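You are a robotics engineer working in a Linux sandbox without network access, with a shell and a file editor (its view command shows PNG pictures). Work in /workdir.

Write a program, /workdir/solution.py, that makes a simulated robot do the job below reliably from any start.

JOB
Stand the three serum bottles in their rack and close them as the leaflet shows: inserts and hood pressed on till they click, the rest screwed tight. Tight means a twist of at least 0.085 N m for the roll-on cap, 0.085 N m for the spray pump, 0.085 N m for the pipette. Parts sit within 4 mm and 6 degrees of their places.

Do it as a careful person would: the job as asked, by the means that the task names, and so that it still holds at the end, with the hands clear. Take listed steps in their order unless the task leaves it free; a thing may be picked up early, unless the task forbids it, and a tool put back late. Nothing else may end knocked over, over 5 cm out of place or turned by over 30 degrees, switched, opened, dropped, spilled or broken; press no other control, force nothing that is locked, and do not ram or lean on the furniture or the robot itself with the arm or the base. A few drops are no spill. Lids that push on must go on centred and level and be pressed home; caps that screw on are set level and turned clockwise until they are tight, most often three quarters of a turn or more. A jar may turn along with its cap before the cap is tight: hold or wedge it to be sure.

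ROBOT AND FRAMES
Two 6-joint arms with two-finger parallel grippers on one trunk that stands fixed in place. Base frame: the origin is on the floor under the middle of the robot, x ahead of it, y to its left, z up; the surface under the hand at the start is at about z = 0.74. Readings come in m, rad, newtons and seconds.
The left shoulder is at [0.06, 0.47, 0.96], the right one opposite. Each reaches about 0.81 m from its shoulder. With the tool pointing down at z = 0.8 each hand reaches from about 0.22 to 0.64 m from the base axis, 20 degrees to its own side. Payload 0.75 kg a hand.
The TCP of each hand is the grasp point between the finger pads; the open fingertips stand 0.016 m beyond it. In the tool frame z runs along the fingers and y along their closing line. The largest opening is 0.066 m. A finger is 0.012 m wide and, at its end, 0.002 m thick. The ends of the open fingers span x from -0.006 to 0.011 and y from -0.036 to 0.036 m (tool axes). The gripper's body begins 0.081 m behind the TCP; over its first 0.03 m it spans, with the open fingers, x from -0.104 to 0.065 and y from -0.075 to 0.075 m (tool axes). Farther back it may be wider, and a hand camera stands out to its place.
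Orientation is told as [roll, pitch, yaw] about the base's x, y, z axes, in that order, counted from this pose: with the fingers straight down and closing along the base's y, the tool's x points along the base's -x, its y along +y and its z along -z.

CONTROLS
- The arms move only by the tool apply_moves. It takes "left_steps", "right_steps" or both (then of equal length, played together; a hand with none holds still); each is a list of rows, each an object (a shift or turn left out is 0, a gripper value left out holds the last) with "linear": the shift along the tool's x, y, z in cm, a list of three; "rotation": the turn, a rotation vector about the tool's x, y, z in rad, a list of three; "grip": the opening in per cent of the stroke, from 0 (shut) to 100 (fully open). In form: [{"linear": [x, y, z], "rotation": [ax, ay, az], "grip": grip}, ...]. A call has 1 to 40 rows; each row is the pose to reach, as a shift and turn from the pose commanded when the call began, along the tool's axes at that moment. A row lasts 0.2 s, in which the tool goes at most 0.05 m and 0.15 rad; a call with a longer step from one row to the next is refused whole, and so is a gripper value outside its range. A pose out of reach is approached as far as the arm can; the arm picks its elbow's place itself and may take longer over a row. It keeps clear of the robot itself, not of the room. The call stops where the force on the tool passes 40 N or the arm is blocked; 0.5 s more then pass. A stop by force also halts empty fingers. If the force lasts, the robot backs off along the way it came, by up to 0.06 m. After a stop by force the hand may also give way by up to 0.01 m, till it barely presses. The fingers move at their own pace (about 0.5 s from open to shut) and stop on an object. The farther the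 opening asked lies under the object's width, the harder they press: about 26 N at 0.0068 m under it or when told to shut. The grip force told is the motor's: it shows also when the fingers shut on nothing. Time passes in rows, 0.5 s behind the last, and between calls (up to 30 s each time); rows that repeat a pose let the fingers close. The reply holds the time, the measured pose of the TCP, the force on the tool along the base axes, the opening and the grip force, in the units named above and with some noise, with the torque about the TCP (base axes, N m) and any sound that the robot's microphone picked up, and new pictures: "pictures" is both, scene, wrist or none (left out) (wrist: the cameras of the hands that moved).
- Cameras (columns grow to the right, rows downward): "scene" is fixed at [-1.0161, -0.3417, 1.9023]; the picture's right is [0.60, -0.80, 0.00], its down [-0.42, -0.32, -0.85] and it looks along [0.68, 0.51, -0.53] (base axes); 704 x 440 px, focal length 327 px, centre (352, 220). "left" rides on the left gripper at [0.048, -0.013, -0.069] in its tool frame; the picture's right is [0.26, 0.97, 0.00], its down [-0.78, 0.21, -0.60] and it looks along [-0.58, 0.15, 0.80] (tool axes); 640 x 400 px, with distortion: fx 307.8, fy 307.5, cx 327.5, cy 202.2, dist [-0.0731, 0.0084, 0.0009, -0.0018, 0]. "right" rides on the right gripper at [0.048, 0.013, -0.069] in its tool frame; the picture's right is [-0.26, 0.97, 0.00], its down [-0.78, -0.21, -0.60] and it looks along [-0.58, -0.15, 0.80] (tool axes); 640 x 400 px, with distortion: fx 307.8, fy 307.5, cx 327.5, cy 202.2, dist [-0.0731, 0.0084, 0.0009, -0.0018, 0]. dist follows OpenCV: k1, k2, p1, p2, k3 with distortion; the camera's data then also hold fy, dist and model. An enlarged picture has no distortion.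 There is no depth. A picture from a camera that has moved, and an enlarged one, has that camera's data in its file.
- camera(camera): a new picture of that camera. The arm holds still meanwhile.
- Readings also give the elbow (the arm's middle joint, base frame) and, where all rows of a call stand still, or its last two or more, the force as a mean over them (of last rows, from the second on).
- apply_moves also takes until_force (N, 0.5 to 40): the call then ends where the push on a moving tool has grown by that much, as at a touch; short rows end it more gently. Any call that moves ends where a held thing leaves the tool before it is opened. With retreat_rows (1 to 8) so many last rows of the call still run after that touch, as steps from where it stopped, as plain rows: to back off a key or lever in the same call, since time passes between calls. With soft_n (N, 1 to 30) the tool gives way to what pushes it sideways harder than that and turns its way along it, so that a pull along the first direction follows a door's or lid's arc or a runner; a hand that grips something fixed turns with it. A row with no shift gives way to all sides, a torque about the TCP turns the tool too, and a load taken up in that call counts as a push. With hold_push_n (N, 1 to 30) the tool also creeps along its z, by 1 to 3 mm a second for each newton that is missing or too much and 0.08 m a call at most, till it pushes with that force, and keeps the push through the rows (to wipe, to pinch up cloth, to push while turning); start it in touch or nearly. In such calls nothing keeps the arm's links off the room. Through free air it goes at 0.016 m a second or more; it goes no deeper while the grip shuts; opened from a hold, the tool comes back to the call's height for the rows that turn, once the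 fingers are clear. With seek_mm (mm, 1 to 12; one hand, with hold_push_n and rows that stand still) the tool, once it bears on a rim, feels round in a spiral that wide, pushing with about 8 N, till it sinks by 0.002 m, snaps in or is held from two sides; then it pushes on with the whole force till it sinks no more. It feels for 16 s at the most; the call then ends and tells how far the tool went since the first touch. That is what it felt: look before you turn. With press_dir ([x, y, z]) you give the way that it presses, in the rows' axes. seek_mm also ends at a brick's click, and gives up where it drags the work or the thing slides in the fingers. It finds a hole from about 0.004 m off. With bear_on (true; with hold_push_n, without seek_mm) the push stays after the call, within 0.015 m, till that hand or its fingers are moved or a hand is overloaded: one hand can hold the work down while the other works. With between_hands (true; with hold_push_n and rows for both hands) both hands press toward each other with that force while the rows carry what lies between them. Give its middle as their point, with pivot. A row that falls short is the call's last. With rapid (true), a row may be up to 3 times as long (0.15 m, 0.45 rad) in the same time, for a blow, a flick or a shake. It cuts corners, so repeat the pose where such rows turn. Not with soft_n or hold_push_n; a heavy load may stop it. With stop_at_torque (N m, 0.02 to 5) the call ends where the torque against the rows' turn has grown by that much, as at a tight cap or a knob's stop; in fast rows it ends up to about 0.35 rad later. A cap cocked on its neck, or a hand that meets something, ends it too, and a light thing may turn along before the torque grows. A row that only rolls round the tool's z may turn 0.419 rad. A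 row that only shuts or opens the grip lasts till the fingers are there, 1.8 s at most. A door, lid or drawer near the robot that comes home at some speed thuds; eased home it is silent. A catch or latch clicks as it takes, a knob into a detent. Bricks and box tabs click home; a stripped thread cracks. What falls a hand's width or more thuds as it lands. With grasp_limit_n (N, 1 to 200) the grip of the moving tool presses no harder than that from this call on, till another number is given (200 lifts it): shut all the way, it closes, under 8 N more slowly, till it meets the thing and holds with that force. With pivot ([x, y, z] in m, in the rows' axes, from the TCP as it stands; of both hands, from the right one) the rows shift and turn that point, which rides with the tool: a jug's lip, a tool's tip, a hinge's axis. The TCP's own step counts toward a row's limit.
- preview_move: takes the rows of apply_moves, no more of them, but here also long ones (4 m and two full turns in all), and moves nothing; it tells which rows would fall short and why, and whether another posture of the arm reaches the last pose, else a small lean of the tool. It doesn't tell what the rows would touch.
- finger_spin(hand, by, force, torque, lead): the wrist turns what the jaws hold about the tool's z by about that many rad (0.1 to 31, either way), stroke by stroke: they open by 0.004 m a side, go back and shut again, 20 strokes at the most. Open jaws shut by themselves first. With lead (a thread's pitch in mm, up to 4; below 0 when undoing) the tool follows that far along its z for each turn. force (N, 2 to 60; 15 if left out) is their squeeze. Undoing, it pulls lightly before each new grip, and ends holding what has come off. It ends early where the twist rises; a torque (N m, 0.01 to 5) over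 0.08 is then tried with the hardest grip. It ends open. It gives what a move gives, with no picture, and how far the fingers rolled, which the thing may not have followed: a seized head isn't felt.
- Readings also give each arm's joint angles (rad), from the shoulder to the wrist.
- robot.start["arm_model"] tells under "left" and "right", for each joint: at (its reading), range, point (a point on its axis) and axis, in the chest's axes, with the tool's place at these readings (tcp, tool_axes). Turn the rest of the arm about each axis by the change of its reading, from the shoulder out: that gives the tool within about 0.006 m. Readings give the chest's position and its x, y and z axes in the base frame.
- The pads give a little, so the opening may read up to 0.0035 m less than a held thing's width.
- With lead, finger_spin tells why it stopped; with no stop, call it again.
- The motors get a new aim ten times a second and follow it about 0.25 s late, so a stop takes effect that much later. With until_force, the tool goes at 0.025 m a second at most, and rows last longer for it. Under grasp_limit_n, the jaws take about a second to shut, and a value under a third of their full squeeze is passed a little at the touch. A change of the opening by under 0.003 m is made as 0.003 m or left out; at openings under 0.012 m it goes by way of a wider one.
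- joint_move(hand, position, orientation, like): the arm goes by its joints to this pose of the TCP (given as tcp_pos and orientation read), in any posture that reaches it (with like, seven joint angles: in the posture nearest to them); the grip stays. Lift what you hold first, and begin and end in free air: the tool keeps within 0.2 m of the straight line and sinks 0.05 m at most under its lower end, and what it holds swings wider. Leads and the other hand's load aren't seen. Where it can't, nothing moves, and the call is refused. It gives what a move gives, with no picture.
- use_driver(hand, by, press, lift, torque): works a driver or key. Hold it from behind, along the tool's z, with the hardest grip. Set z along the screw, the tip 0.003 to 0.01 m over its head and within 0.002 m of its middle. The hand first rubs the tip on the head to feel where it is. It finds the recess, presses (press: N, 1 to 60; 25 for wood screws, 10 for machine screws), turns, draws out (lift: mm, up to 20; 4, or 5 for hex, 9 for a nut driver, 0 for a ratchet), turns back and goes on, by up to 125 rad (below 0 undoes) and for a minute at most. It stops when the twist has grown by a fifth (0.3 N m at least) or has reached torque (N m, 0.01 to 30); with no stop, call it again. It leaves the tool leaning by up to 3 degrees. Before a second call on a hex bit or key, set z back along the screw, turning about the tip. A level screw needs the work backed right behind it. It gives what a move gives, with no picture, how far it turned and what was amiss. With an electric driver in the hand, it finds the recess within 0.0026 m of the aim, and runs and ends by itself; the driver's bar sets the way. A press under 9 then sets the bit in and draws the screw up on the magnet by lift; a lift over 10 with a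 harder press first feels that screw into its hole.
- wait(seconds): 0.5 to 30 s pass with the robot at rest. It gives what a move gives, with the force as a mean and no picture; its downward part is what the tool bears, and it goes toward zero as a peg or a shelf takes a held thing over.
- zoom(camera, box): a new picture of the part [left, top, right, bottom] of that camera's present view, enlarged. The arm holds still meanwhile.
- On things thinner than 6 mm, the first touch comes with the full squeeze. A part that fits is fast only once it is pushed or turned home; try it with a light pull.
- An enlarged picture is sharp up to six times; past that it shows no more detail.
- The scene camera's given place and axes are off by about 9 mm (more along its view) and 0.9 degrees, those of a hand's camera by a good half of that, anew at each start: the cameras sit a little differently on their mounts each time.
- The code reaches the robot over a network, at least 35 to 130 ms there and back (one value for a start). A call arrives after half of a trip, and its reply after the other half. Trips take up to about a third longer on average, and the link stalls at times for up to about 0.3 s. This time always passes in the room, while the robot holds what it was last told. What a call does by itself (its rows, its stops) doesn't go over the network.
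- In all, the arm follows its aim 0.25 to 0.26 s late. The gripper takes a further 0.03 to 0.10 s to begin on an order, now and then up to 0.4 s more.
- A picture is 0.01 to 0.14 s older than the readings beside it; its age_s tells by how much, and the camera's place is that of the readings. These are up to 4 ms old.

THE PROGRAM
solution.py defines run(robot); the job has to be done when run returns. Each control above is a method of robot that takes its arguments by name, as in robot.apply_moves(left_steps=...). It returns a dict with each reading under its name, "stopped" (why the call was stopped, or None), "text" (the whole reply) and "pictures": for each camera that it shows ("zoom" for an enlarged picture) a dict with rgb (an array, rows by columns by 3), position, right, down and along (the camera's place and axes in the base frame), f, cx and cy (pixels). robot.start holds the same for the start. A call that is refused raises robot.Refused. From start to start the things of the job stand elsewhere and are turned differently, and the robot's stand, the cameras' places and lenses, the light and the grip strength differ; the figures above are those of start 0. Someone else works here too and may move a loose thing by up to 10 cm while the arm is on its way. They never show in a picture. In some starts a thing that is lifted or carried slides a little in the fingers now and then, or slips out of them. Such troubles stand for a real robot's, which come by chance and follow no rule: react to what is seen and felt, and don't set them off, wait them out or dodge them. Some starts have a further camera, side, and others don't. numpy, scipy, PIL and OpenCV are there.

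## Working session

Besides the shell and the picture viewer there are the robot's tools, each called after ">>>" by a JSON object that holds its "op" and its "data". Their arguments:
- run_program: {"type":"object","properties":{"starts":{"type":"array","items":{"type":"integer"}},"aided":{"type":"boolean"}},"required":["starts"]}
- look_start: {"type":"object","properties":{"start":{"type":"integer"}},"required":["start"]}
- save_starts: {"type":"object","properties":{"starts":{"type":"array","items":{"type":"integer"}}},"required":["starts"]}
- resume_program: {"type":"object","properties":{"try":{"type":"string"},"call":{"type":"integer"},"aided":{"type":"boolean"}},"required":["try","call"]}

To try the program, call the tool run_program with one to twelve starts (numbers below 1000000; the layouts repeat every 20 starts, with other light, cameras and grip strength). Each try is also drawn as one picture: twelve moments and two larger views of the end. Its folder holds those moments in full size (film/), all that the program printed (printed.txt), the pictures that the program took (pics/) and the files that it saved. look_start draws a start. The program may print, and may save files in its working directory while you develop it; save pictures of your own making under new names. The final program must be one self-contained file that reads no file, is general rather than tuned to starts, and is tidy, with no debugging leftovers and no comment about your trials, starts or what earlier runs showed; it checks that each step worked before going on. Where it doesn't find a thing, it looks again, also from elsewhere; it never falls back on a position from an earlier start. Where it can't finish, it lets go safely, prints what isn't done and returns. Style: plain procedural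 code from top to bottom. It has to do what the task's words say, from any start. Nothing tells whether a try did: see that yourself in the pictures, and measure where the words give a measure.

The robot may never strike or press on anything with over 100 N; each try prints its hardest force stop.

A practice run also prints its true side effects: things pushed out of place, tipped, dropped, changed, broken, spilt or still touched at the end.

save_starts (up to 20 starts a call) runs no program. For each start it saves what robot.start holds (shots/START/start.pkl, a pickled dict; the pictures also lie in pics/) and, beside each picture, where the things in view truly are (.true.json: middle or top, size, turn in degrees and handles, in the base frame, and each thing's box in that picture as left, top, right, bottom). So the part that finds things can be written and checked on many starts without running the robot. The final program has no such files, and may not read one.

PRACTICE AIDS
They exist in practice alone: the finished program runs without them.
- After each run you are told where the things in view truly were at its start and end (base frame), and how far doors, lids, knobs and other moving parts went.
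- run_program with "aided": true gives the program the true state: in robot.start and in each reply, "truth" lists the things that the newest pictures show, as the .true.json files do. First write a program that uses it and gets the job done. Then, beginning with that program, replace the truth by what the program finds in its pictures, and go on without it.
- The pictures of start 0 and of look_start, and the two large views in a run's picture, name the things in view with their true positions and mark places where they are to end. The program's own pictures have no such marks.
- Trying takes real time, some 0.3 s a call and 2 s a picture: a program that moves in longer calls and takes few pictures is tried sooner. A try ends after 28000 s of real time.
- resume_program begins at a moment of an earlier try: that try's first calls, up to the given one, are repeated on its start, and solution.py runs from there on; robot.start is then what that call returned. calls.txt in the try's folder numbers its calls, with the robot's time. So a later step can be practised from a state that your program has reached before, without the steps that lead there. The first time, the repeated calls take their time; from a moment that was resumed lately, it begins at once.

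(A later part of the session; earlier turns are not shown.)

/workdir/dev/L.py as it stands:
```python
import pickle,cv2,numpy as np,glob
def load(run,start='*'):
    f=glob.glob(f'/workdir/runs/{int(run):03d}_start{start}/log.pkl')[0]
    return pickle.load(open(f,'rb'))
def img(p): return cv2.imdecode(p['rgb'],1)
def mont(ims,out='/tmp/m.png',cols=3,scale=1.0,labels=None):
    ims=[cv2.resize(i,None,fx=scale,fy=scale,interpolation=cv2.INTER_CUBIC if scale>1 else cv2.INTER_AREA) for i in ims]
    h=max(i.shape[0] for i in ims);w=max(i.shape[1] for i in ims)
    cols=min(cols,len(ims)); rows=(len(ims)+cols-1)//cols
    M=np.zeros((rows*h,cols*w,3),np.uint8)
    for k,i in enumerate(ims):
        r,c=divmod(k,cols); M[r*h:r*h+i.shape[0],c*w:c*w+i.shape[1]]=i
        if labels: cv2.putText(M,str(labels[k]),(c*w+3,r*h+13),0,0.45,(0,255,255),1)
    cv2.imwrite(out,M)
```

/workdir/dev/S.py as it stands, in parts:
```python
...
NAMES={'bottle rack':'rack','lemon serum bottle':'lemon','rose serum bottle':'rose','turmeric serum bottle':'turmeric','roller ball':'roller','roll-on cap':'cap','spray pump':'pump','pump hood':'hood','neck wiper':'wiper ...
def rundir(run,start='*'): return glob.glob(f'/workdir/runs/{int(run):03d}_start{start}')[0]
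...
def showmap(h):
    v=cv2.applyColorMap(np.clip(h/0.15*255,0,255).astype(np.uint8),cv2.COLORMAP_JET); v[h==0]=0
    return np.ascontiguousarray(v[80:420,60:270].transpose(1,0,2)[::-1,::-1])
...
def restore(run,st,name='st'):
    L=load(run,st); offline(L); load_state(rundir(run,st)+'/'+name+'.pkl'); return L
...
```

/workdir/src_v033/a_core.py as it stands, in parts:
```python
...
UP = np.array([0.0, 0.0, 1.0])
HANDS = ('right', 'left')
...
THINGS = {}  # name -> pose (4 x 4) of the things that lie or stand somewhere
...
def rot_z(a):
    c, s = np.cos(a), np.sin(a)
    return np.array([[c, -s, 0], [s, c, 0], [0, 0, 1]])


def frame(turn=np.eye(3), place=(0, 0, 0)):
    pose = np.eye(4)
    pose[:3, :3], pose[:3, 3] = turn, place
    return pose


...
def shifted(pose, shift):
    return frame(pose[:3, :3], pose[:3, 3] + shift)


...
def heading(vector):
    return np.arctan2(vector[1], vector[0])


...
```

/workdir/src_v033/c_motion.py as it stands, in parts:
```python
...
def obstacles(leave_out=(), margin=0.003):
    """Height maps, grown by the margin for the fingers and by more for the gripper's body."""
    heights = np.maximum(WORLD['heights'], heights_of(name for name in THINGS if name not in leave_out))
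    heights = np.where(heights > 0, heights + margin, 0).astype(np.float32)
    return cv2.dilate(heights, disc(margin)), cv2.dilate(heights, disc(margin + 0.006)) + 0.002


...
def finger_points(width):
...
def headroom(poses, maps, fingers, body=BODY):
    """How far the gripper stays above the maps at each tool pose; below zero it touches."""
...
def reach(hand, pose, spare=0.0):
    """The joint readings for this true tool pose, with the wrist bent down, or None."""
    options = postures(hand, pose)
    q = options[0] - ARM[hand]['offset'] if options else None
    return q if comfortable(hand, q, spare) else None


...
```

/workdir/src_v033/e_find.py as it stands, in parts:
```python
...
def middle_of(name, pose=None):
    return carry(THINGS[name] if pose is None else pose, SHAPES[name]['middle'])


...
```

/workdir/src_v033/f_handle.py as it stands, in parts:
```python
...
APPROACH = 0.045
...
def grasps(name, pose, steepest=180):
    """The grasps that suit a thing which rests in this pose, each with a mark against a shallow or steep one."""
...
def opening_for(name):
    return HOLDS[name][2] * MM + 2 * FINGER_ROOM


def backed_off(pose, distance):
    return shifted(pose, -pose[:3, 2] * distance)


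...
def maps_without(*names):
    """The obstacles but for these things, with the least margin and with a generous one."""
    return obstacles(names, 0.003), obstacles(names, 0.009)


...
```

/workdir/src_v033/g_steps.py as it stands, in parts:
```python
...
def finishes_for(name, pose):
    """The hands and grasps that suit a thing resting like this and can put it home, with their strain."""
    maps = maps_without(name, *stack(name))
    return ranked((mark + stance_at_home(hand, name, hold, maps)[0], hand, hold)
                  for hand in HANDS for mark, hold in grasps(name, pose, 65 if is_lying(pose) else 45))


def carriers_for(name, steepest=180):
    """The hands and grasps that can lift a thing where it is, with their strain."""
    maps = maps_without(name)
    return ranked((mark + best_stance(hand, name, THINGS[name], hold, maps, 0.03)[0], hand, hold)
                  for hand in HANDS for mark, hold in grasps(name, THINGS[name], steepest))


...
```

```bash
cd /workdir && cat src/e_find.py; ls runs/033_start57 runs/033_start58
```

```text
# ---------------------------------------------------------- finding things

HUE_OF = {'lemon': YELLOW, 'rose': PINK, 'turmeric': BROWN, 'roller': PALE, 'wiper': BLUE, 'cap': YELLOW,
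          'pump': PALE, 'hood': PINK, 'pipette': BLACK}
VOTE_CORNER, VOTE_STEP, VOTE_SIZE = np.array([0.2, -0.7]), 0.002, (280, 520)
VOTE_LEVELS = np.array([5, 11, 18, 30, 46, 64]) * MM
LYING, INVERTED = rot_y(np.pi / 2), rot_y(np.pi)


def resting(name, turn, x, y):
    """A thing's pose when it rests on the table, turned so, with its middle over this place."""
    lowest = (SHAPES[name]['mesh'] @ turn[2]).min()
    return frame(turn, np.r_[(x, y) - (turn @ SHAPES[name]['middle'])[:2], WORLD['table'] - lowest])


def middle_of(name, pose=None):
    return carry(THINGS[name] if pose is None else pose, SHAPES[name]['middle'])


def is_lying(pose):
    return abs(pose[2, 2]) < 0.7


def colour_votes(pictures):
    """For each level and colour, the share of the pictures that show that colour at each cell."""
    counts = np.zeros((len(VOTE_LEVELS), UNSEEN + 1, *VOTE_SIZE[::-1]), np.uint8)
    for picture in pictures:
        labels = colours(picture)
        for count, level in zip(counts, VOTE_LEVELS):
            view = from_above(picture, labels, np.r_[VOTE_CORNER, WORLD['table'] + level], VOTE_STEP, VOTE_SIZE, UNSEEN)
            count += view == np.arange(UNSEEN + 1, dtype=np.uint8)[:, None, None]
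    return counts[:, :UNSEEN] / np.maximum(len(pictures) - counts[:, UNSEEN:], 2).astype(np.float32)


def likely_poses(name, votes, upset):
    """Resting poses at which the thing's colour fills its shape and ends at its outline."""
    shape = SHAPES[name]
    turns = [rot_z(a) for a in np.radians(np.arange(0, 90, 10) if name in BOTTLES else [0]) if name not in ('pump', 'pipette')]
    if name not in (*BOTTLES, 'wiper', 'hood') or upset:
        turns += [rot_z(a) @ LYING for a in np.radians(np.arange(0, 360, 12))]
    span = np.arange(-30, 31) * VOTE_STEP
    grid = np.dstack([*np.meshgrid(span, span), np.zeros((61, 61))])
    own = votes[:, HUE_OF[name]]
    filled = own + np.minimum(votes[:, PALE], 2 * own) if name in BOTTLES else own
    covered = np.clip(1 - 3 * votes[:, TABLE], 0, 1)
    found = []
    for turn in turns:
        back = inverse(resting(name, turn, 0, 0))
        points = carry(back, grid + UP * (WORLD['table'] + VOTE_LEVELS)[:, None, None, None])
        depth = np.where(points[..., 2] < shape['glass'], -1, depth_in(shape, points))
        inside, around = depth > 0, (depth < -3 * MM) & (depth > -9 * MM)
        score = sum(cv2.filter2D(full, -1, (a / inside.sum() - 0.5 * b / around.sum()).astype(np.float32))
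                    - cv2.filter2D(solid, -1, (0.7 * b / around.sum()).astype(np.float32))
                    for full, solid, a, b in zip(filled, covered, inside, around) if b.any())
        for _ in range(3):
            row, column = np.unravel_index(score.argmax(), score.shape)
            found.append((score[row, column], resting(name, turn, *(VOTE_CORNER + np.array([column, row]) * VOTE_STEP))))
            score[max(row - 12, 0):row + 13, max(column - 12, 0):column + 13] = -1
    distinct = []
    for score, pose in sorted(found, key=lambda option: -option[0]):
        if score > 0.15 and all(np.linalg.norm(middle_of(name, pose) - middle_of(name, other)) > 0.015
                                or angle(pose[:3, 2], other[:3, 2]) > 0.9 for _, other in distinct):
            distinct.append((score, pose))
    return [(score, pose) for score, pose in distinct[:8] if score > distinct[0][0] - 0.25]


def colour_match(name, pose, picture, sunk=0):
    """The share of the thing, above the height sunk, that shows in its colour; None if the picture doesn't show its place."""
    points = SOLIDS[name][SOLIDS[name][:, 2] > max(SHAPES[name]['glass'], sunk)][::3]
    points = carry(inverse(camera_of(picture)) @ pose, 0.8 * points + 0.2 * points.mean(axis=0))
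    pixels = project(picture, points)
    shows = in_view(picture, points, pixels)
    if shows.mean() < 0.75:
        return None
    labels = value_at(colours(picture), pixels[shows])
    own = np.mean(labels == HUE_OF[name])
    return own + min(own, np.mean(labels == PALE)) * (name in BOTTLES)


def others(*names):
    return [(SHAPES[name], pose) for name, pose in THINGS.items() if name not in names]


def resting_spread(name, pose):
    """How far the pose of a resting thing may be off, along and about its own axes."""
    if is_lying(pose):
        return np.array([0.0015, 0.004, 0.004, 0.25, 0.01, 0])
    return np.array([0.004, 0.004, 0.0015, 0, 0, 0.15 * (name in BOTTLES)])


def fit_resting(name, pose, pictures):
    """Refines the pose of a thing that rests on the table; gives it and the share of edges met."""
    shape = SHAPES[name]
    return fit_pose([(picture, camera_of(picture)) for picture in pictures], lambda eye: shape_edges(shape, eye),
                    pose, resting_spread(name, pose), shape['middle'], bold=(7, 4), screens=others(name))


def reversed_pose(name, pose):
    """The pose with the thing's ends changed over."""
    return resting(name, rot_z(np.pi) @ pose[:3, :3] if is_lying(pose) else pose[:3, :3] @ INVERTED, *middle_of(name, pose)[:2])


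def poses_around(name, pose):
    """Further poses to start a fit from."""
    if is_lying(pose):
        return [shifted(way, way[:3, 2] * along) for way in (pose, reversed_pose(name, pose))
                for along in np.array([-0.3, -0.15, 0, 0.15]) * SHAPES[name]['height']]
    if name in BOTTLES:
        return [pose @ frame(rot_z(turn)) for turn in np.radians([-36, -18, 18, 36])]
    return [reversed_pose(name, pose)]


def find(name, pictures, votes, upset=False):
    """The thing's pose as these pictures show it, or None."""
    candidates = []
    for score, pose in likely_poses(name, votes, upset):
        merits = [(colour_match(name, pose, picture) or 0) / np.linalg.norm(camera_of(picture)[:3, 3] - pose[:3, 3])
                  for picture in pictures]
        chosen = [pictures[k] for k in np.argsort(merits)[::-1][:5] if merits[k] > 0]
        if len(chosen) > 1 and all(np.linalg.norm(middle_of(name, pose) - middle_of(other)) > 0.012
                                   for other in THINGS if other != name):
            candidates.append((score, pose, chosen))
    best = (0, None)
    for thorough in (False, True):
        for score, rough, chosen in candidates[:5 if thorough else None]:
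            for start in poses_around(name, rough) if thorough else [rough]:
                pose, share = fit_resting(name, start, chosen)
                if share > 0.52 and score / 2 + share > best[0]:
                    best = (score / 2 + share, pose)
        if best[0] > 0.9:
            break
    return best[1] if best[0] > 0.74 else None


def update_map(pictures):
    """Carves the map with these pictures, and takes the job's own things out of it."""
    for picture in pictures:
        carve(picture)
    WORLD['empty'] |= cv2.dilate((heights_of(THINGS) > 0).astype(np.uint8), disc(0.009))
    WORLD['heights'] = carved_heights()


def inspect(hand, name, count=3):
    """Measures a resting thing from near by; tells whether it was still there."""
    place, shape = middle_of(name), SHAPES[name]
    wide, near = [], []
    for q in most_varied(hand, viewpoints(hand, place, (0.15, 0.22), 0.015, 0.85), count,
                         lambda q: unit(true_camera(hand, q)[:3, 3] - place)):
        travel(hand, q)
        wide.append(look(hand))
        near.append(enlarge(wide[-1], place, shape['height'] * 0.6 + 0.012))
    options = [THINGS[name]] + [reversed_pose(name, THINGS[name])] * (name in ('cap', 'roller', 'hood', 'wiper'))
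    pose, share = max((fit_resting(name, option, near) for option in options), key=lambda found: found[1])
    match = max((colour_match(name, pose, picture) or 0 for picture in wide), default=0)
    note('inspect', name, share, match, pose)
    if share > 0.5 and match > 0.25:
        THINGS[name] = pose
    return share > 0.5 and match > 0.25


SURVEY = [np.array([x, y]) for y in (-0.58, -0.44, -0.3, -0.16, -0.02, 0.1, 0.24) for x in (0.35, 0.53, 0.66)]


def nearer_hand(place):
    return 'left' if place[1] > 0.03 else 'right'


def survey(spots):
    """Pictures of these spots on the table, each from two sides."""
    pictures = []
    for spot in spots:
        take_turn(nearer_hand(spot))
        pictures += pictures_of(nearer_hand(spot), np.r_[spot, WORLD['table'] + 0.01], (0.25, 0.3), 2, 0.03, 0.55)
    return pictures


def forget(name):
    WORLD['last_seen'][name] = middle_of(name)[:2]
    del THINGS[name]


def locate(name):
    """Measures where a loose thing is now; if it has gone, looks for it in widening circles."""
    pictures, left = [], SURVEY
    for radius in (0, 0.14, 0.26, 2):
        if name not in THINGS and radius:
            last = WORLD['last_seen'].get(name, np.array([0.45, -0.15]))
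            pictures += survey([spot for spot in left if np.linalg.norm(spot - last) < radius])
            left = [spot for spot in left if np.linalg.norm(spot - last) >= radius]
            pose = find(name, pictures, colour_votes(pictures), upset=True)
            if pose is not None:
                THINGS[name] = pose
                update_map(pictures)
        if name in THINGS:
            take_turn(nearer_hand(middle_of(name)))
            if inspect(nearer_hand(middle_of(name)), name):
                return
            forget(name)
    raise Trouble('the %s was not found' % name)


def take_stock():
    """Calibrates the arms, maps the table and finds the things of the job."""
    for hand in HANDS:
        anchor(hand)
    pictures = calibrate(first_look())
    WORLD['empty'][:] = 0
    update_map(pictures)
    closer = survey([spot for spot in SURVEY if -0.5 < spot[1] < 0.2 and spot[0] < 0.6])
    votes = colour_votes(pictures + closer)
    for name in HUE_OF:
        pose = find(name, pictures + closer, votes)
        if pose is not None:
            THINGS[name] = pose
    update_map(closer)
runs/033_start57:
calls.txt
film
film.png
log.pkl
notes.txt
pics
printed.txt
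solution.py
st_lemon.pkl
st_rose.pkl

runs/033_start58:
calls.txt
film
film.png
log.pkl
notes.txt
pics
printed.txt
solution.py
st_rose.pkl
```

```bash
cd /workdir/dev && cat > k1.py <<'EOF'
from S import *
import time
ims=[]
for st,name in((57,'lemon'),(58,'rose')):
    L=restore(33,st,'st_'+name)
    print(st,name,THINGS[name][:3,3]*1000,THINGS[name][:3,2],{k:(middle_of(k)*1000).round() for k in THINGS})
    t=time.time()
    c=carriers_for(name); print('carriers',[(round(a,2),h,round(np.degrees(np.arctan2(-g[0,2],-g[2,2])))) for a,h,g in c],time.time()-t)
    f=finishes_for(name,THINGS[name]); print('fin',[(round(a,2),h,round(np.degrees(np.arctan2(-g[0,2],-g[2,2])))) for a,h,g in f])
    m=obstacles((name,),0)[0]; v=showmap(m); 
    v2=showmap(obstacles((),0)[0])
    ims+= [cv2.resize(v2,None,fx=2,fy=2,interpolation=0)]
    # why
    maps=maps_without(name); fingers=finger_points(opening_for(name))
    pose=THINGS[name]; pose=pose@frame(rot_z(heading(-pose[2])))
    for hand in HANDS:
      for mark,hold in grasps(name,pose):
        for spin in(0,np.pi):
            tool=pose@frame(rot_z(spin))@hold
            if tool[2,2]<-0.35:
                q=reach(hand,tool,0.06)
                if q is not None:
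                    ways=[tool,backed_off(tool,0.02),backed_off(tool,APPROACH),shifted(tool,UP*0.03)]
                    print(hand,round(np.degrees(np.arctan2(-hold[0,2],-hold[2,2]))),round(spin),[reach(hand,w,0.03) is not None for w in ways[2:]],(headroom(ways,maps[0],fingers)*1000).round())
cv2.imwrite('/tmp/m.png',np.vstack(ims))
EOF
python3 k1.py
```

```text
57 lemon [528.71 -76.49 758.17] [-0.45  0.89 -0.01] {'rack': array([ 494., -199.,  759.]), 'turmeric': array([ 310., -177.,  777.]), 'roller': array([ 309., -101.,  749.]), 'wiper': array([289.,  46., 747.]), 'cap': array([ 421., -453.,  753.]), 'pump': array([ 336., -242.,  753.]), 'hood': array([436.,   9., 753.]), 'pipette': array([512.,   4., 753.]), 'rose': array([ 494., -199.,  790.]), 'lemon': array([512., -44., 758.])}
carriers [] 0.04852890968322754
fin [(np.float64(1.76), 'right', -45), (np.float64(1.89), 'right', -50), (np.float64(2.02), 'right', -55), (np.float64(2.03), 'right', 45), (np.float64(2.07), 'right', 50), (np.float64(4.4), 'right', -60), (np.float64(4.79), 'right', -65)]
left -65 0 [True, True] [-16.  -1.  21.  14.]
left -60 0 [True, True] [-16.  -2.  19.  14.]
left -55 0 [True, True] [-15.  -3.  16.  15.]
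left -50 0 [True, True] [-15.  -7.  -1.  15.]
left 50 3 [True, True] [-15.  -5.  13.  15.]
left 55 3 [True, True] [-14.  -3.  16.  16.]
left 60 3 [True, True] [-16.  -2.  18.  14.]
left 65 3 [True, True] [-16.  -1.  21.  14.]
58 rose [ 403.81 -110.6   757.55] [0.62 0.79 0.  ] {'rack': array([468.,  59., 757.]), 'lemon': array([ 311., -310.,  776.]), 'turmeric': array([360., -28., 776.]), 'roller': array([250.,  18., 748.]), 'wiper': array([ 399., -260.,  747.]), 'cap': array([ 468., -162.,  752.]), 'pump': array([ 305., -200.,  752.]), 'hood': array([454., -99., 753.]), 'pipette': array([ 540., -229.,  754.]), 'rose': array([426., -82., 758.])}
carriers [] 0.04169344902038574
fin [(np.float64(1.24), 'right', -45), (np.float64(1.3), 'left', 45), (np.float64(1.33), 'right', 45), (np.float64(1.36), 'left', -45), (np.float64(1.42), 'right', -50), (np.float64(1.44), 'left', 50), (np.float64(1.45), 'right', 50), (np.float64(1.51), 'left', -50), (np.float64(1.55), 'left', 55), (np.float64(1.59), 'right', -55), (np.float64(1.66), 'left', -55), (np.float64(1.76), 'right', -60), (np.float64(1.79), 'right', 55), (np.float64(2.17), 'right', -65), (np.float64(2.21), 'left', -60)]
right -114 0 [True, True] [-21.  -2.  20.   9.]
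right -107 0 [True, True] [-20.  -1.  23.  10.]
right -100 0 [True, True] [-19.   0.  25.  11.]
right -90 0 [True, True] [-18.   2.  27.  12.]
right -80 0 [True, True] [-19.   1.  27.  11.]
right 114 3 [True, True] [-20.  -2.  21.  10.]
```

View /tmp/m.png

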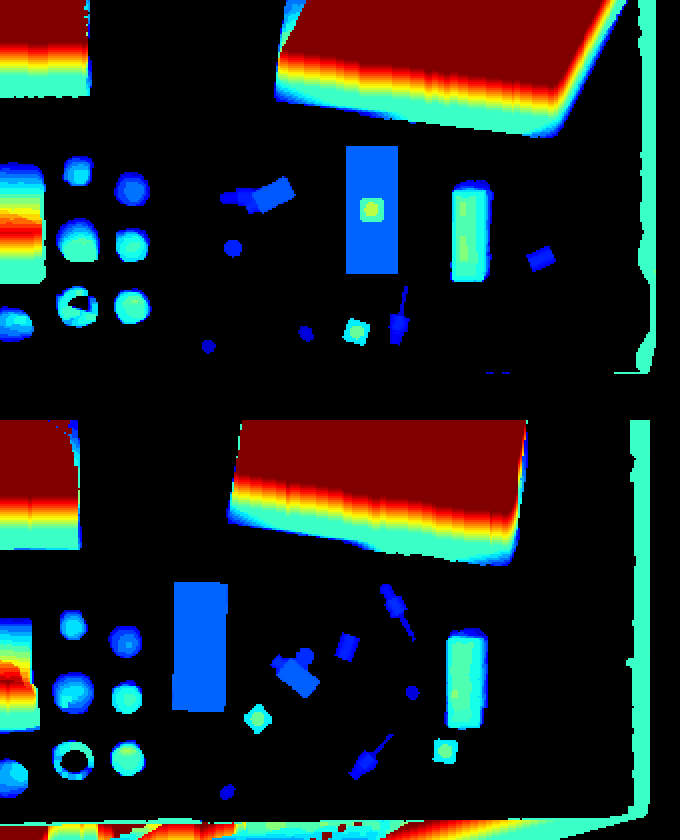

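```bash
cd /workdir/dev && cat > sum.py <<'EOF'
import sys,glob,re
for d in sorted(glob.glob('/workdir/runs/%03d_start*'%int(sys.argv[1]))):
    if len(sys.argv)>2 and d.split('start')[1] not in sys.argv[2:]: continue
    N=[l.split() for l in open(d+'/notes.txt') if l.startswith('#')]
    out=[];cur=None
    for w in N:
        k=w[1]
        if k=='STEP': cur=dict(n=w[2],left=0,seat=0,x=[],held=[]); out.append(cur)
        elif cur is None: continue
        elif k=='left': cur['left']+=1
        elif k=='seat': cur['seat']+=1
        elif k=='held': cur['held'].append(float(w[4]))
        elif k=='relay' and w[3]!='inf': cur['x'].append('r')
        elif k=='pressed': cur['x'].append('P%s/%s'%(w[5],w[4].split('.')[0]))
        elif k=='strokes': cur['x'].append('S%s'%w[4].split('.')[0])
        elif k=='stroke': cur['turned']=w[2]; cur['ns']=cur.get('ns',0)+1
        elif k=='stopped': cur['x'].append('STOP')
        elif k=='TROUBLE': cur['x'].append('!'+w[0]+' '+' '.join(w[3:9]))
    print(d.split('start')[1],' | '.join('%s L%d s%d h%.0f%s%s'%(c['n'][:3],c['left'],c['seat'],100*min(c['held'],default=0),''.join(' '+x for x in c['x']),' %s/%d'%(c['turned'],c['ns']) if 'ns' in c else '') for c in out[:16]))
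EOF
python3 sum.py 33 59 60 61 63 64 67 73 74
```

```text
59 ros L5 s0 h83 !#241 rose has slid too far in | ros L1 s2 h93 | lem L1 s2 h93 | tur L5 s2 h91 | rol L0 s0 h93 r !#468 roller is no longer where it | rol L1 s2 h98 P20/0 | wip L1 s2 h97 P32/0 | cap L2 s4 h99 r S0 13.0/5 | pum L2 s4 h95 r S0 12.7/7 | hoo L2 s2 h97 P17/0 | pip L2 s4 h95 S0 12.8/6
60 ros L1 s2 h89 | lem L1 s2 h85 r | tur L1 s2 h93 r | rol L1 s2 h90 r P17/22 | wip L1 s2 h96 P23/10 | cap L2 s4 h95 r S16 13.6/15 | pum L2 s4 h94 r S10 13.2/10 | hoo L2 s2 h96 P26/16 | pip L2 s4 h99 r S0 13.1/5
61 ros L1 s2 h84 | lem L2 s2 h80 | tur L1 s2 h86 r | rol L1 s2 h85 P17/10 | wip L1 s2 h94 P20/22 | cap L2 s4 h98 r S10 12.9/10 | pum L2 s4 h84 r S22 13.6/15 | hoo L2 s2 h92 P17/28 | pip L2 s4 h87 r S22 12.8/14
63 ros L2 s2 h88 | lem L1 s2 h88 | tur L1 s2 h86 r | rol L2 s2 h91 r P26/0 | wip L1 s2 h94 P17/0 | cap L0 s0 h0 r !#502 cap is no longer where it | cap L2 s4 h98 r S0 12.7/8 | pum L2 s4 h77 r S0 13.0/5 | hoo L2 s2 h97 P20/0 | pip L2 s4 h97 S0 12.8/5
64 ros L1 s2 h87 | lem L1 s2 h90 r | tur L1 s2 h91 | rol L1 s2 h92 r P23/0 | wip L1 s2 h98 P23/0 | cap L2 s6 h98 r S0 13.2/5 | pum L2 s4 h88 r S0 12.9/7 | hoo L2 s3 h93 r P20/0 | pip L2 s4 h98 r S0 12.9/5
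67 ros L1 s2 h87 r | lem L2 s2 h90 | tur L1 s2 h91 r | rol L1 s2 h89 r P20/10 | wip L1 s2 h98 P23/0 | cap L2 s4 h99 S10 15.6/11 | pum L2 s4 h87 r S0 14.9/6 | hoo L3 s2 h96 P23/10 | pip L2 s4 h93 r S0 12.9/5
73 ros L1 s2 h87 | lem L0 s0 h0 !#206 lemon has slipped out of the | lem L1 s2 h90 | tur L1 s2 h92 | rol L0 s0 h99 r !#341 roller has slipped out of the | rol L1 s2 h97 P23/0 | wip L1 s2 h92 P26/0 | cap L2 s4 h99 r S0 13.0/5 | pum L2 s4 h86 r S0 12.7/5 | hoo L2 s2 h98 P17/0 | pip L2 s4 h95 r S0 12.7/5
74 ros L1 s2 h92 | lem L1 s2 h86 r | tur L1 s2 h86 r | rol L1 s2 h84 r P20/28 | wip L1 s2 h94 P26/28 | cap L2 s4 h96 r S28 14.5/15 | pum L2 s4 h80 r S22 13.6/15 | hoo L2 s2 h98 P20/28 | pip L2 s4 h96 r S28 13.3/14
```

```bash
cd /workdir/dev && cat > k2.py <<'EOF'
from S import *
import sys
for run,st in [a.split(':') for a in sys.argv[1:]]:
    L=load(int(run),int(st))
    N=[l.split() for l in open(rundir(run,st)+'/notes.txt') if l.startswith('#')]
    for w in N:
        if w[1]=='TROUBLE' and 'slipped' in w:
            i=int(w[0][1:]); name=w[3]; h='right' if 'right_steps' in L[i][2] else 'left'
            before=[t for l in L[:i] for t in l[3].get('truth') or [] if NAMES.get(t['name'])==name][-1]
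            after=[t for l in L[i+1:] for t in l[3].get('truth') or [] if NAMES.get(t['name'])==name][:1]
            print(run,st,name,i,L[i][1],'from',np.round(L[i-1][3][h+'_tcp_pos'],3),'stop',np.round(L[i][3][h+'_tcp_pos'],3),'lands',[(a['centre'],a['tilt']) for a in after],L[i][3].get('heard'),L[i][3]['stopped'])
EOF
python3 k2.py 31:41 32:50 32:53 32:56 33:57 33:58 33:73
```

```text
Traceback (most recent call last):
  File "/workdir/dev/k2.py", line 11, in <module>
    print(run,st,name,i,L[i][1],'from',np.round(L[i-1][3][h+'_tcp_pos'],3),'stop',np.round(L[i][3][h+'_tcp_pos'],3),'lands',[(a['centre'],a['tilt']) for a in after],L[i][3].get('heard'),L[i][3]['stopped'])
                                                ~~~~~~~~~^^^^^^^^^^^^^^
KeyError: 'right_tcp_pos'
```

```bash
cd /workdir/dev && sed -i "s/np.round(L\[i-1\]\[3\]\[h+'_tcp_pos'\],3)/np.round([l for l in L[:i] if h+'_tcp_pos' in l[3]][-1][3][h+'_tcp_pos'],3).tolist()/; s/np.round(L\[i\]\[3\]\[h+'_tcp_pos'\],3)/np.round(L[i][3][h+'_tcp_pos'],3).tolist()/" k2.py && python3 k2.py 31:41 32:50 32:53 32:56 33:57 33:58 33:73; sed -n 1,140p ../src/b_vision.py
```

```text
31 41 rose 161 do_step/do_step/set_on/travel/follow from [0.402, -0.103, 0.811] stop [0.41, -0.097, 0.882] lands [([0.428, -0.013, 0.756], 90)] None stopped in row 7 (right hand): the held thing left the tool; the commanded pose is now the measured one
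32 50 rose 162 do_step/do_step/set_on/travel/follow from [0.444, -0.007, 0.813] stop [0.444, -0.006, 0.877] lands [([0.438, -0.006, 0.776], 0)] None stopped in row 4 (right hand): the held thing left the tool; the commanded pose is now the measured one
32 53 lemon 218 do_step/do_step/set_on/travel/follow from [0.35, -0.402, 0.822] stop [0.351, -0.402, 0.89] lands [([0.412, -0.442, 0.756], 90)] None stopped in row 5 (right hand): the held thing left the tool; the commanded pose is now the measured one
32 56 rose 158 do_step/do_step/fetch/relay/lay_down/travel/follow from [0.454, 0.038, 0.817] stop [0.434, 0.032, 0.887] lands [([0.359, 0.023, 0.756], 90)] None stopped in row 6 (left hand): the held thing left the tool; the commanded pose is now the measured one
33 57 lemon 217 do_step/do_step/set_on/travel/follow from [0.536, -0.096, 0.816] stop [0.535, -0.096, 0.888] lands [([0.516, -0.04, 0.756], 90)] None stopped in row 5 (right hand): the held thing left the tool; the commanded pose is now the measured one
33 58 rose 162 do_step/do_step/fetch/relay/lay_down/travel/follow from [0.387, -0.139, 0.817] stop [0.386, -0.138, 0.886] lands [([0.425, -0.086, 0.756], 90)] None stopped in row 5 (right hand): the held thing left the tool; the commanded pose is now the measured one
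33 73 lemon 206 do_step/do_step/fetch/pick/slide/follow from [0.346, -0.4, 0.792] stop [0.347, -0.4, 0.823] lands [([0.348, -0.417, 0.777], 5)] None stopped in row 6 (right hand): the held thing left the tool; the commanded pose is now the measured one
33 73 roller 341 do_step/do_step/fetch/relay/lay_down/travel/follow from [0.339, 0.026, 0.786] stop [0.416, -0.489, 0.794] lands [([0.453, -0.494, 0.751], 0)] None stopped in row 40 (right hand): the held thing left the tool; the commanded pose is now the measured one


# ------------------------------------------------------------------ shapes

def loft(rings, bore=(), creases=(), glass=0, stretch=0):
    """A solid given by rings (height, half width[, corner radius]) in mm, from the bottom up.

    bore lists further circles (height, radius, facing) that show from above or below, and creases
    the rings whose whole edge shows. Up to the height glass it is clear; stretch lengthens it along x.
    """
    rings = np.array([(r[0], r[1], r[-1]) for r in rings], float) * MM
    around = (np.arange(48) + 0.5) * 2 * np.pi / 48
    spokes = np.c_[np.cos(around), np.sin(around)]
    mesh = np.array([np.c_[spokes * corner + np.sign(spokes) * (half - corner + np.array([stretch * MM, 0])),
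                           np.full(48, z)] for z, half, corner in rings])
    after = np.roll(mesh, -1, axis=1)
    normals = unit(np.cross(after[1:] - mesh[:-1], mesh[1:] - after[:-1]))
    return dict(rings=rings, mesh=mesh, normals=normals, creases=creases, glass=glass * MM, stretch=stretch * MM,
                height=rings[-1, 0], radius=rings[:, 1].max(), middle=UP * (rings[-1, 0] + glass * MM) / 2,
                bore=np.array(bore, float).reshape(-1, 3) * [MM, MM, 1])


def depth_in(shape, points):
    """How far these points, given in the shape's frame, lie inside it."""
    z, half, corner = shape['rings'].T
    z = z + np.arange(len(z)) * 1e-9
    half, corner = np.interp(points[..., 2], z, half), np.interp(points[..., 2], z, corner)
    a, b = np.abs(points[..., 0]) - half - shape['stretch'] + corner, np.abs(points[..., 1]) - half + corner
    sideways = corner - np.hypot(np.maximum(a, 0), np.maximum(b, 0)) - np.minimum(np.maximum(a, b), 0)
    return np.minimum(sideways, np.minimum(points[..., 2] - z[0], z[-1] - points[..., 2]))


def hidden_by(shape, eye, points):
    """Which points the shape hides from the eye; all in the shape's frame."""
    along = np.r_[0.4, 0.8, 1.4, 2.2, np.arange(3, 30, 1.5), np.arange(30, 110, 3)] * MM
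    rays = points[:, None] + unit(eye - points)[:, None] * along[:, None]
    return (depth_in(shape, rays) > 0.15 * MM).any(axis=1)


def shape_edges(shape, eye):
    """Points on the edges that show from the eye, and the edges' directions there."""
    mesh = shape['mesh']
    after = np.roll(mesh, -1, axis=1)
    facing = np.sum(shape['normals'] * (eye - mesh[:-1]), axis=2) > 0
    before = np.roll(facing, 1, axis=1)
    upright = facing != before
    starts, ends = [mesh[:-1][upright]], [mesh[1:][upright]]
    below = np.vstack([np.full(mesh.shape[1], eye[2] < 0), facing])
    above = np.vstack([facing, np.full(mesh.shape[1], eye[2] > shape['height'])])
    level = (above != below) | np.isin(np.arange(len(mesh)), shape['creases'])[:, None] & above
    starts.append(mesh[level])
    ends.append(after[level])
    around = np.linspace(0, 2 * np.pi, 49)
    for z, radius, way in shape['bore']:
        if way * unit(eye - z * UP)[2] > 0.25:
            circle = np.c_[radius * np.cos(around), radius * np.sin(around), np.full(49, z)]
            starts.append(circle[:-1])
            ends.append(circle[1:])
    starts, ends = np.vstack(starts), np.vstack(ends)
    counts = np.diff(np.floor(np.cumsum(np.linalg.norm(ends - starts, axis=1)) / (1.1 * MM)).astype(int), prepend=0)
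    index = np.repeat(np.arange(len(starts)), counts)
    share = (np.arange(len(index)) - np.repeat(np.cumsum(counts) - counts, counts) + 0.5) / counts[index]
    points = starts[index] + (ends - starts)[index] * share[:, None]
    seen = ~hidden_by(shape, eye, points) & (points[:, 2] >= shape['glass'])
    return points[seen], unit(ends - starts)[index][seen]


def rectangle(x, y, length, width, spacing):
    corners = np.array([[-1, -1], [1, -1], [1, 1], [-1, 1], [-1, -1]]) * [length / 2, width / 2] + [x, y]
    rows = []
    for a, b in zip(corners, corners[1:]):
        for u in np.linspace(0.12, 0.88, max(2, int(np.linalg.norm(b - a) / spacing))):
            rows.append([*(a + (b - a) * u), RACK_HEIGHT, *unit(b - a), 0])
    return np.array(rows)


RACK_LENGTH, RACK_WIDTH, RACK_HEIGHT = 0.19, 0.076, 0.034
POCKET_WIDTH, POCKET_FLOOR, STRIPE_Y = 0.0332, 0.012, -0.029
POCKET_X = {'lemon': -0.06, 'rose': 0.0, 'turmeric': 0.06}
RACK_EDGES = np.vstack([rectangle(0, 0, RACK_LENGTH, RACK_WIDTH, 0.004)]
                       + [rectangle(x, 0, POCKET_WIDTH, POCKET_WIDTH, 0.003) for x in POCKET_X.values()]
                       + [rectangle(x, STRIPE_Y, 0.046, 0.008, 0.004) for x in POCKET_X.values()])

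BOTTLE = loft([(0, 14.2, 1.8), (0.6, 15.4, 3), (2.2, 16, 3.6), (52.8, 16, 3.6), (54.05, 15.67, 3.27), (54.97, 14.75, 2.35),
               (55.3, 13.5, 1.1), (55.3, 9.12), (71.4, 9.12), (72, 8.5)], bore=[(72, 6.2, 1)])
SHAPES = {
    'rack': loft([(0, 38, 0), (34, 38, 0)], stretch=57),
    'lemon': BOTTLE, 'rose': BOTTLE, 'turmeric': BOTTLE,
    'neck': loft([(0, 21), (55.3, 21), (55.3, 9.12), (71.4, 9.12), (72, 8.5)], bore=[(72, 6.2, 1)], glass=56),
    'roller': loft([(0, 5.3), (0.8, 5.95), (8, 5.95), (8, 8.65), (16, 8.65), (19, 6.3), (19, 4.6), (21, 3.6),
                    (22.4, 2.1), (23, 0.3)], creases=(3,)),
    'wiper': loft([(0, 5.3), (0.8, 5.95), (9, 5.95), (9, 8.85), (13, 8.85)], bore=[(13, 6, 1), (0, 3.8, -1)],
                  creases=(4,)),
    'cap': loft([(0, 12.5), (33, 12.5), (34, 11.5)], bore=[(0, 10.2, -1)]),
    'pump': loft([(0, 1.8), (45.5, 1.8), (45.5, 12.55), (63.3, 12.55), (63.9, 12), (63.9, 9.1), (70.7, 9.1),
                  (70.7, 6.9), (84.7, 6.9), (85.5, 6.1)], creases=(2,)),
    'hood': loft([(0, 11.6), (25.3, 11.6), (26.3, 10.6)], bore=[(0, 9.4, -1)], creases=(2,)),
    'pipette': loft([(0, 1.3), (8, 2.8), (46.7, 2.8), (46.7, 12.45), (67.7, 12.45), (68.4, 11.8), (68.4, 5.9),
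                     (74.4, 5.9), (78.8, 7.3), (88.6, 7.3), (92.4, 5), (94.1, 1.5)], glass=46.6),
}
BOTTLES = ('lemon', 'rose', 'turmeric')


# ---------------------------------------------------------------- pictures

def develop(hand, raw):
    """A smoothed picture without distortion, with what is needed to measure in it."""
    lens = np.array([[raw['f'], 0, raw['cx']], [0, raw.get('fy', raw['f']), raw['cy']], [0, 0, 1.0]])
    image = np.ascontiguousarray(raw['rgb']).astype(np.uint16) * 16
    if raw.get('dist') is not None:
        image = cv2.undistort(image, lens, np.array(raw['dist'], float))
    return dict(hand=hand, image=cv2.GaussianBlur(image, (0, 0), 0.8), lens=lens, q=ARM[hand]['q'].copy(),
                width=ARM[hand]['width'])


def project(picture, points):
    """Pixels of points that are given in the camera's frame."""
    lens = picture['lens']
    return points[..., :2] / np.maximum(points[..., 2:], 1e-3) * lens[[0, 1], [0, 1]] + lens[:2, 2]


def sample(image, pixels, outside=0):
    """The image's values at an array (a, b, 2) of pixels."""
    pixels = pixels.astype(np.float32)
    return cv2.remap(image, pixels[..., 0], pixels[..., 1], cv2.INTER_LINEAR,
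                     borderMode=cv2.BORDER_CONSTANT, borderValue=(outside,) * 4)


def edge_normals(picture, points, runs):
    pixels = project(picture, points)
    along = unit(project(picture, points + runs * 1e-4) - pixels)
    return pixels, np.c_[-along[:, 1], along[:, 0]]


def edges_along(picture, pixels, normals, reach):
    """Steps along the normals, and at each the strength of an edge there and its exact place."""
    steps = np.arange(-np.ceil(reach) - 1.5, np.ceil(reach) + 1.6, 0.5)
    along = np.c_[-normals[:, 1], normals[:, 0]]
    profiles = sum(sample(picture['image'], (pixels + k * along)[:, None] + steps[:, None] * normals[:, None])
                   for k in (-1.5, 0, 1.5)) / 48
```

```bash
cd /workdir && sed -n 140,428p src/b_vision.py
```

```text
                   for k in (-1.5, 0, 1.5)) / 48
    slope = np.linalg.norm(profiles[:, 4:] - profiles[:, :-4], axis=2)
    change = np.log(profiles[:, 4:] + 12) - np.log(profiles[:, :-4] + 12)
    light = change.mean(axis=2)
    strengths = np.hypot(light, 2 * np.linalg.norm(change - light[..., None], axis=2))[:, 1:-1] / 2
    a, b, c = slope[:, :-2], slope[:, 1:-1], slope[:, 2:]
    places = steps[3:-3] + np.clip(0.25 * (a - c) / np.minimum(a - 2 * b + c, -1e-6), -0.5, 0.5)
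    return steps[3:-3], strengths * (b >= a) * (b >= c), places


def nearest_edges(steps, strengths, places):
    """How far along each normal the nearest clear edge lies, and how strong it is."""
    best = (np.minimum(strengths, 0.25) * np.exp(-(steps / steps[-1]) ** 2)).argmax(axis=1)
    return places[np.arange(len(best)), best], strengths[np.arange(len(best)), best]


def pixel_rates(picture, points, normals):
    """How fast each edge moves along its normal as its point moves in the camera's frame."""
    across = normals * picture['lens'][[0, 1], [0, 1]] / points[:, 2:]
    return np.c_[across, -np.sum(across * points[:, :2], axis=1) / points[:, 2]]


# Sections of a finger: z, lowest x, highest x and thickness, in the tool frame.
FINGER = np.array([(-81, -20, 20, 22), (-60, -29, 28, 22), (-45, -24, 29, 22), (-35, -20.5, 20, 21),
                   (-12, -12, 14.2, 14.7), (16, -2.2, 8.6, 2.3)]) * MM
FINGER_LINES = np.array([[(-2.14, 0.09, 14), (-16.28, 4.06, -25)], [(0.5, -0.04, 16), (7.5, -0.04, 15.94)],
                         [(8.71, 2.82, 14), (13.94, 14.15, -12)]]) * MM


def finger_corners(width, side):
    return np.array([[(x, side * (width / 2 + y), z) for x in (low, high) for y in (0, thick)]
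                     for z, low, high, thick in FINGER])


def finger_mask(picture):
    """Per pixel: 0 clear of the fingers, 1 near their outline, 2 well inside it."""
    arm = ARM[picture['hand']]
    if picture.get('finger_margin') != arm['finger_margin']:
        mask = np.zeros(picture['image'].shape[:2], np.uint8)
        for side in (-1, 1):
            pixels = project(picture, carry(inverse(arm['mount']), finger_corners(picture['width'], side)[1:]))
            for pair in zip(pixels, pixels[1:]):
                cv2.fillConvexPoly(mask, cv2.convexHull(np.clip(np.vstack(pair), -2e4, 2e4).astype(np.int32)), 1)
        margin = arm['finger_margin'] * picture['lens'][0, 0]
        outside, inside = (cv2.distanceTransform(m, cv2.DIST_L2, 3) for m in (1 - mask, mask))
        picture.update(fingers=(outside < margin).astype(np.uint8) + (inside > margin), finger_margin=arm['finger_margin'])
    return picture['fingers']


def behind_finger(picture, points):
    """Which points, given in the camera's frame, a finger hides."""
    shares = np.linspace(0.02, 0.105, 44)[:, None] / np.linalg.norm(points, axis=1)
    rays = carry(ARM[picture['hand']]['mount'], points * np.minimum(shares, 1)[..., None])
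    low, high, thick = (np.interp(rays[..., 2], FINGER[:, 0], FINGER[:, k]) for k in (1, 2, 3))
    across = np.abs(rays[..., 1]) - picture['width'] / 2
    return ((rays[..., 2] < FINGER[-1, 0]) & (rays[..., 0] > low) & (rays[..., 0] < high)
            & (across > 0.8 * MM) & (across < thick)).any(axis=0)


def in_view(picture, points, pixels):
    """Which points, given in the camera's frame, show clear of the fingers and the border."""
    height, width = picture['image'].shape[:2]
    inside = (points[:, 2] > 0.02) & (pixels > 6).all(axis=1) & (pixels < (width - 7, height - 7)).all(axis=1)
    cover = value_at(finger_mask(picture), pixels)
    near = (np.linalg.norm(points, axis=1) < 0.105) & (cover == 2)
    if near.any():
        near[near] = ~behind_finger(picture, points[near])
    return inside & ((cover == 0) | near)


def value_at(image, pixels):
    index = np.clip(pixels + 0.5, 0, np.array(image.shape[1::-1]) - 1).astype(int)
    return image[index[..., 1], index[..., 0]]


def finger_edges(width):
    shares = np.linspace(0, 1, 14)[:, None]
    points, runs = [], []
    for side in (-1, 1):
        for a, b in FINGER_LINES:
            points.append((a + (b - a) * shares + [0, width / 2, 0]) * [1, side, 1])
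            runs.append(np.tile(unit(b - a) * [1, side, 1], (len(shares), 1)))
    return np.vstack(points), np.vstack(runs)


# ----------------------------------------------------------------- colours

TABLE, PALE, BLACK, YELLOW, PINK, BROWN, BLUE, OTHER, UNSEEN = range(9)
# log(red / green) and log(blue / green), counted from the table's own colour
HUES = [(TABLE, 0.02, 0.01), (TABLE, -0.05, -0.04), (PALE, 0.18, 0.15), (PALE, 0.2, 0.04), (PALE, 0.08, 0.22),
        (YELLOW, 0.24, -0.36), (YELLOW, 0.3, -0.65), (YELLOW, 0.4, -1.1), (PINK, 0.4, 0.22), (PINK, 0.7, 0.3),
        (BROWN, 0.38, -0.1), (BROWN, 0.62, -0.28), (BLUE, -0.2, 0.36), (BLUE, -0.6, 0.6), (OTHER, -0.26, -0.42),
        (OTHER, 0.05, -0.3)]


def tints(picture):
    logs = np.log(picture['image'] / np.float32(16) + 6)
    return np.dstack([logs[..., 0] - logs[..., 1], logs[..., 2] - logs[..., 1], logs[..., 1]])


def learn_table_colour(hand, pictures):
    """Takes the commonest colour below the hand for the table's."""
    xs, ys = np.meshgrid(np.arange(0.3, 0.58, 0.004), np.arange(-0.5, 0.2, 0.004))
    places = np.c_[xs.ravel(), ys.ravel(), np.full(xs.size, WORLD['table'])]
    found = []
    for picture in pictures:
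        points = carry(inverse(camera_of(picture)), places)
        pixels = project(picture, points)
        found.append(value_at(tints(picture), pixels)[in_view(picture, points, pixels)])
    found = np.vstack(found)
    colour = np.median(found, axis=0)
    for _ in range(5):
        distance = np.linalg.norm((found - colour) * [1, 1, 0.2], axis=1)
        colour = np.median(found[distance <= np.percentile(distance, 50)], axis=0)
    ARM[hand]['table_colour'] = colour.astype(np.float32)


def colours(picture):
    """The colour class of each pixel."""
    if 'colours' not in picture:
        tint = tints(picture) - ARM[picture['hand']]['table_colour']
        some = tint[::6, ::6][(finger_mask(picture)[::6, ::6] == 0) & (tint[::6, ::6, 2] > -0.8)]
        cast = np.zeros(3, np.float32)
        for radius in (0.13, 0.1, 0.07, 0.05):
            alike = some[np.linalg.norm((some - cast)[:, :2], axis=1) < radius]
            cast = np.median(alike, axis=0) if len(alike) > 200 else cast
        tint -= cast
        distances = [(tint[..., 0] - u) ** 2 + (tint[..., 1] - v) ** 2 for _, u, v in HUES]
        labels = np.array([hue[0] for hue in HUES], np.uint8)[np.argmin(distances, axis=0)]
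        labels[(tint[..., 2] < -0.85) & (labels == PALE) | (tint[..., 2] < -1.3) & (labels == TABLE)] = BLACK
        picture['colours'] = labels
    labels = picture['colours'].copy()
    labels[finger_mask(picture) > 0] = UNSEEN
    return labels


def camera_of(picture):
    return true_camera(picture['hand'], picture['q'])


def from_above(picture, image, corner, step, size, outside):
    """The image as it falls on a level plane: rows run along y and columns along x from a corner."""
    to_camera = inverse(camera_of(picture))
    mapping = picture['lens'] @ np.c_[to_camera[:3, :2] * step, carry(to_camera, corner)]
    view = cv2.warpPerspective(image, mapping, size, flags=cv2.INTER_NEAREST | cv2.WARP_INVERSE_MAP,
                               borderValue=outside)
    view[mapping[2, 0] * np.arange(size[0]) + mapping[2, 1] * np.arange(size[1])[:, None] + mapping[2, 2] < 0.02] = outside
    return view


# ------------------------------------------------------------ fitting models

def compare_edges(picture, camera, pose, points, runs, reach, screens):
    """Compares a model's edges with a picture; screens are the (shape, pose) of things in the way.

    Gives the points that show, how their pixels move as they move, and the edges found near them.
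    """
    to_camera = inverse(camera) @ pose
    seen = carry(to_camera, points)
    pixels, normals = edge_normals(picture, seen, runs @ to_camera[:3, :3].T)
    shows = in_view(picture, seen, pixels) if len(points) else np.zeros(0, bool)
    for shape, place in screens:
        if shows.any():
            back = inverse(place)
            shows[shows] = ~screened(shape, carry(back, camera[:3, 3]), carry(back @ pose, points[shows]))
    if shows.sum() < 5:
        return None
    rates = pixel_rates(picture, seen[shows], normals[shows]) @ to_camera[:3, :3]
    return points[shows], rates, edges_along(picture, pixels[shows], normals[shows], reach)


def screened(shape, eye, points):
    """Which points a shape that stands apart hides from the eye; all in the shape's frame."""
    middle = UP * shape['height'] / 2
    radius = np.linalg.norm([shape['radius'] + shape['stretch'], shape['radius'], middle[2]])
    ways, lengths = unit(points - eye), np.linalg.norm(points - eye, axis=1)
    along = ways @ (middle - eye)
    hit = np.linalg.norm(eye + ways * along[:, None] - middle, axis=1) < radius
    along = np.minimum(along[hit, None] + np.arange(-radius, radius, 3 * MM), lengths[hit, None] - 2 * MM)
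    hit[hit] = (depth_in(shape, eye + ways[hit, None] * along[..., None]) > -0.7 * MM).any(axis=1)
    return hit


def boldest_step(sightings, doubts, state):
    """The step, out of many tried, that lays the model on the strongest edges."""
    rates, merits = [], []
    for rate, (steps, strengths, _), _ in sightings:
        merit = ndimage.maximum_filter1d(np.minimum(strengths, 0.12), 1 + 2 * (len(steps) // 24), axis=1)
        merit = cv2.resize(ndimage.gaussian_filter1d(merit, len(steps) / 30, axis=1), (41, len(merit)))
        merits.append(np.pad(merit - merit.mean(axis=1, keepdims=True), ((0, 0), (1, 1)))[::2])
        rates.append(rate[::2, :6] / steps[-1] * 20)
    rates, merits = np.vstack(rates), np.vstack(merits)
    size = np.minimum(doubts[:6], 12 / (np.sqrt(np.mean(rates ** 2, axis=0)) + 1e-9))
    best = np.zeros(6)
    for share in (1, 0.4, 0.15):
        trials = best + np.r_[np.zeros((1, 6)), WORLD['chance'].normal(size=(500, 6))] * size * share
        scores = merits[np.arange(len(merits)), np.clip(trials @ rates.T + 21.5, 0, 42).astype(int)].mean(axis=1)
        best = trials[np.argmax(scores - 0.0005 * np.sum(((state[:6] + trials) / doubts[:6]) ** 2, axis=1))]
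    return np.r_[best, np.zeros(len(state) - 6)]


def closest_step(sightings, doubts, state):
    """The step that lays the model on its nearest edges."""
    rates, misses, weights = [], [], []
    for rate, edges, scale in sightings:
        miss, strength = nearest_edges(*edges)
        noise = max(0.35 * edges[0][-1] - 0.2, 0.15 * MM * scale)
        rates.append(rate / noise)
        misses.append(miss / noise)
        weights.append(np.clip((strength - 0.012) / 0.05, 0, 1) * min(0.5, 60 / len(miss)))
    rates, misses, weights = np.vstack(rates), np.concatenate(misses), np.concatenate(weights)
    step = np.zeros(len(state))
    for _ in range(6):
        trust = weights / (1 + ((misses - rates @ step) / 2) ** 2) ** 2
        step = np.linalg.solve(rates.T @ (rates * trust[:, None]) + np.diag(doubts ** -2),
                               rates.T @ (trust * misses) - state / doubts ** 2)
    return step


def fit_pose(views, edges_of, pose, spread, centre, bold=(), close=(2, 1.4, 1, 0.7, 0.6), slack=0.5, screens=()):
    """Fits a model's pose to the edges in these (picture, camera pose) views.

    spread tells how far the pose may be off along and about its own axes through centre. bold and
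    close tell how far the edges are sought in each round, and slack how far a camera may be off (mm).
    Gives the pose and the share of its edges that were met.
    """
    doubts = np.r_[spread, np.full(3 * len(views), slack * MM)] + 1e-7
    state = np.zeros(len(doubts))
    for reach, stepper in [(r, boldest_step) for r in bold] + [(r, closest_step) for r in close]:
        sightings = []
        for k, (picture, camera) in enumerate(views):
            own = slice(6 + 3 * k, 9 + 3 * k)
            camera = shifted(camera, -pose[:3, :3] @ state[own])
            eye = carry(inverse(pose), camera[:3, 3])
            scale = picture['lens'][0, 0] / np.linalg.norm(eye - centre)
            found = compare_edges(picture, camera, pose, *edges_of(eye), np.clip(reach * MM * scale, 2, 60), screens)
            if found:
                points, rate, edges = found
                rates = np.zeros((len(points), len(state)))
                rates[:, :3], rates[:, 3:6], rates[:, own] = rate, np.cross(points - centre, rate), rate
                sightings.append((rates, edges, scale))
        if not sightings:
            return pose, 0.0
        step = stepper(sightings, doubts, state)
        state += step
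        pose = pose @ frame(rot(step[3:6]), step[:3] + centre - rot(step[3:6]) @ centre)
    met = [(strength > 0.025) & (np.abs(miss) < max(0.8, 0.45 * MM * scale))
           for _, edges, scale in sightings for miss, strength in [nearest_edges(*edges)]]
    return pose, sum(m.sum() for m in met) / max(sum(len(m) for m in met), 30)


def rack_edges(eye):
    return RACK_EDGES[:, :3], RACK_EDGES[:, 3:]


def rack_pattern(turn, step):
    """Weights for the pale plate and its three stripes, as seen from above."""
    span = np.arange(-0.12, 0.1201, step)
    xs, ys = np.meshgrid(span, span)
    x, y = xs * np.cos(turn) + ys * np.sin(turn), ys * np.cos(turn) - xs * np.sin(turn)
    beyond = np.maximum(np.abs(x) - RACK_LENGTH / 2, np.abs(y) - RACK_WIDTH / 2)
    stripes = [(np.abs(x - at) < 0.021) & (np.abs(y - STRIPE_Y) < 0.005) for at in POCKET_X.values()]
    pockets = np.any([(np.abs(x - at) < 0.016) & (np.abs(y) < 0.016) for at in POCKET_X.values()], axis=0)
    plate, rim = (beyond < 0) & ~np.any(stripes, axis=0) & ~pockets, (beyond > 0.003) & (beyond < 0.018)
    return [(plate / plate.sum() - 0.8 * rim / rim.sum()).astype(np.float32)] + [
        (0.3 * stripe / stripe.sum()).astype(np.float32) for stripe in stripes]


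def spot_rack(picture, near=None):
    """The rack's pose as this one picture shows it, and the share of its edges that were met."""
    step, top = 0.003, WORLD['table'] + RACK_HEIGHT
    if near is None:
        corner, size, turns = np.array([0.15, -0.65, top]), (220, 330), np.radians(np.arange(0, 360, 6))
    else:
        corner, size = np.array([near[0, 3] - 0.2, near[1, 3] - 0.2, top]), (134, 134)
        turns = heading(near[:3, 0]) + np.radians(np.arange(-15, 16, 3))
    view = from_above(picture, colours(picture), corner, step, size, UNSEEN)
    layers = [(view == colour).astype(np.float32) for colour in (PALE, YELLOW, PINK, BROWN)]
    best = (0, None)
    for turn in turns:
        score = sum(cv2.filter2D(layer, -1, weights, borderType=cv2.BORDER_CONSTANT)
                    for layer, weights in zip(layers, rack_pattern(turn, step)))
        row, column = np.unravel_index(score.argmax(), score.shape)
        if score[row, column] > best[0]:
            best = score[row, column], frame(rot_z(turn), corner + [column * step, row * step, -RACK_HEIGHT])
    if best[0] < 0.5:
        return None, 0
    return fit_pose([(picture, camera_of(picture))], rack_edges, best[1], [0.02, 0.02, 0.03, 0.15, 0.15, 0.1],
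                    UP * RACK_HEIGHT, close=(8, 6, 5, 4, 3, 2, 1.5, 1, 1), slack=0)
```

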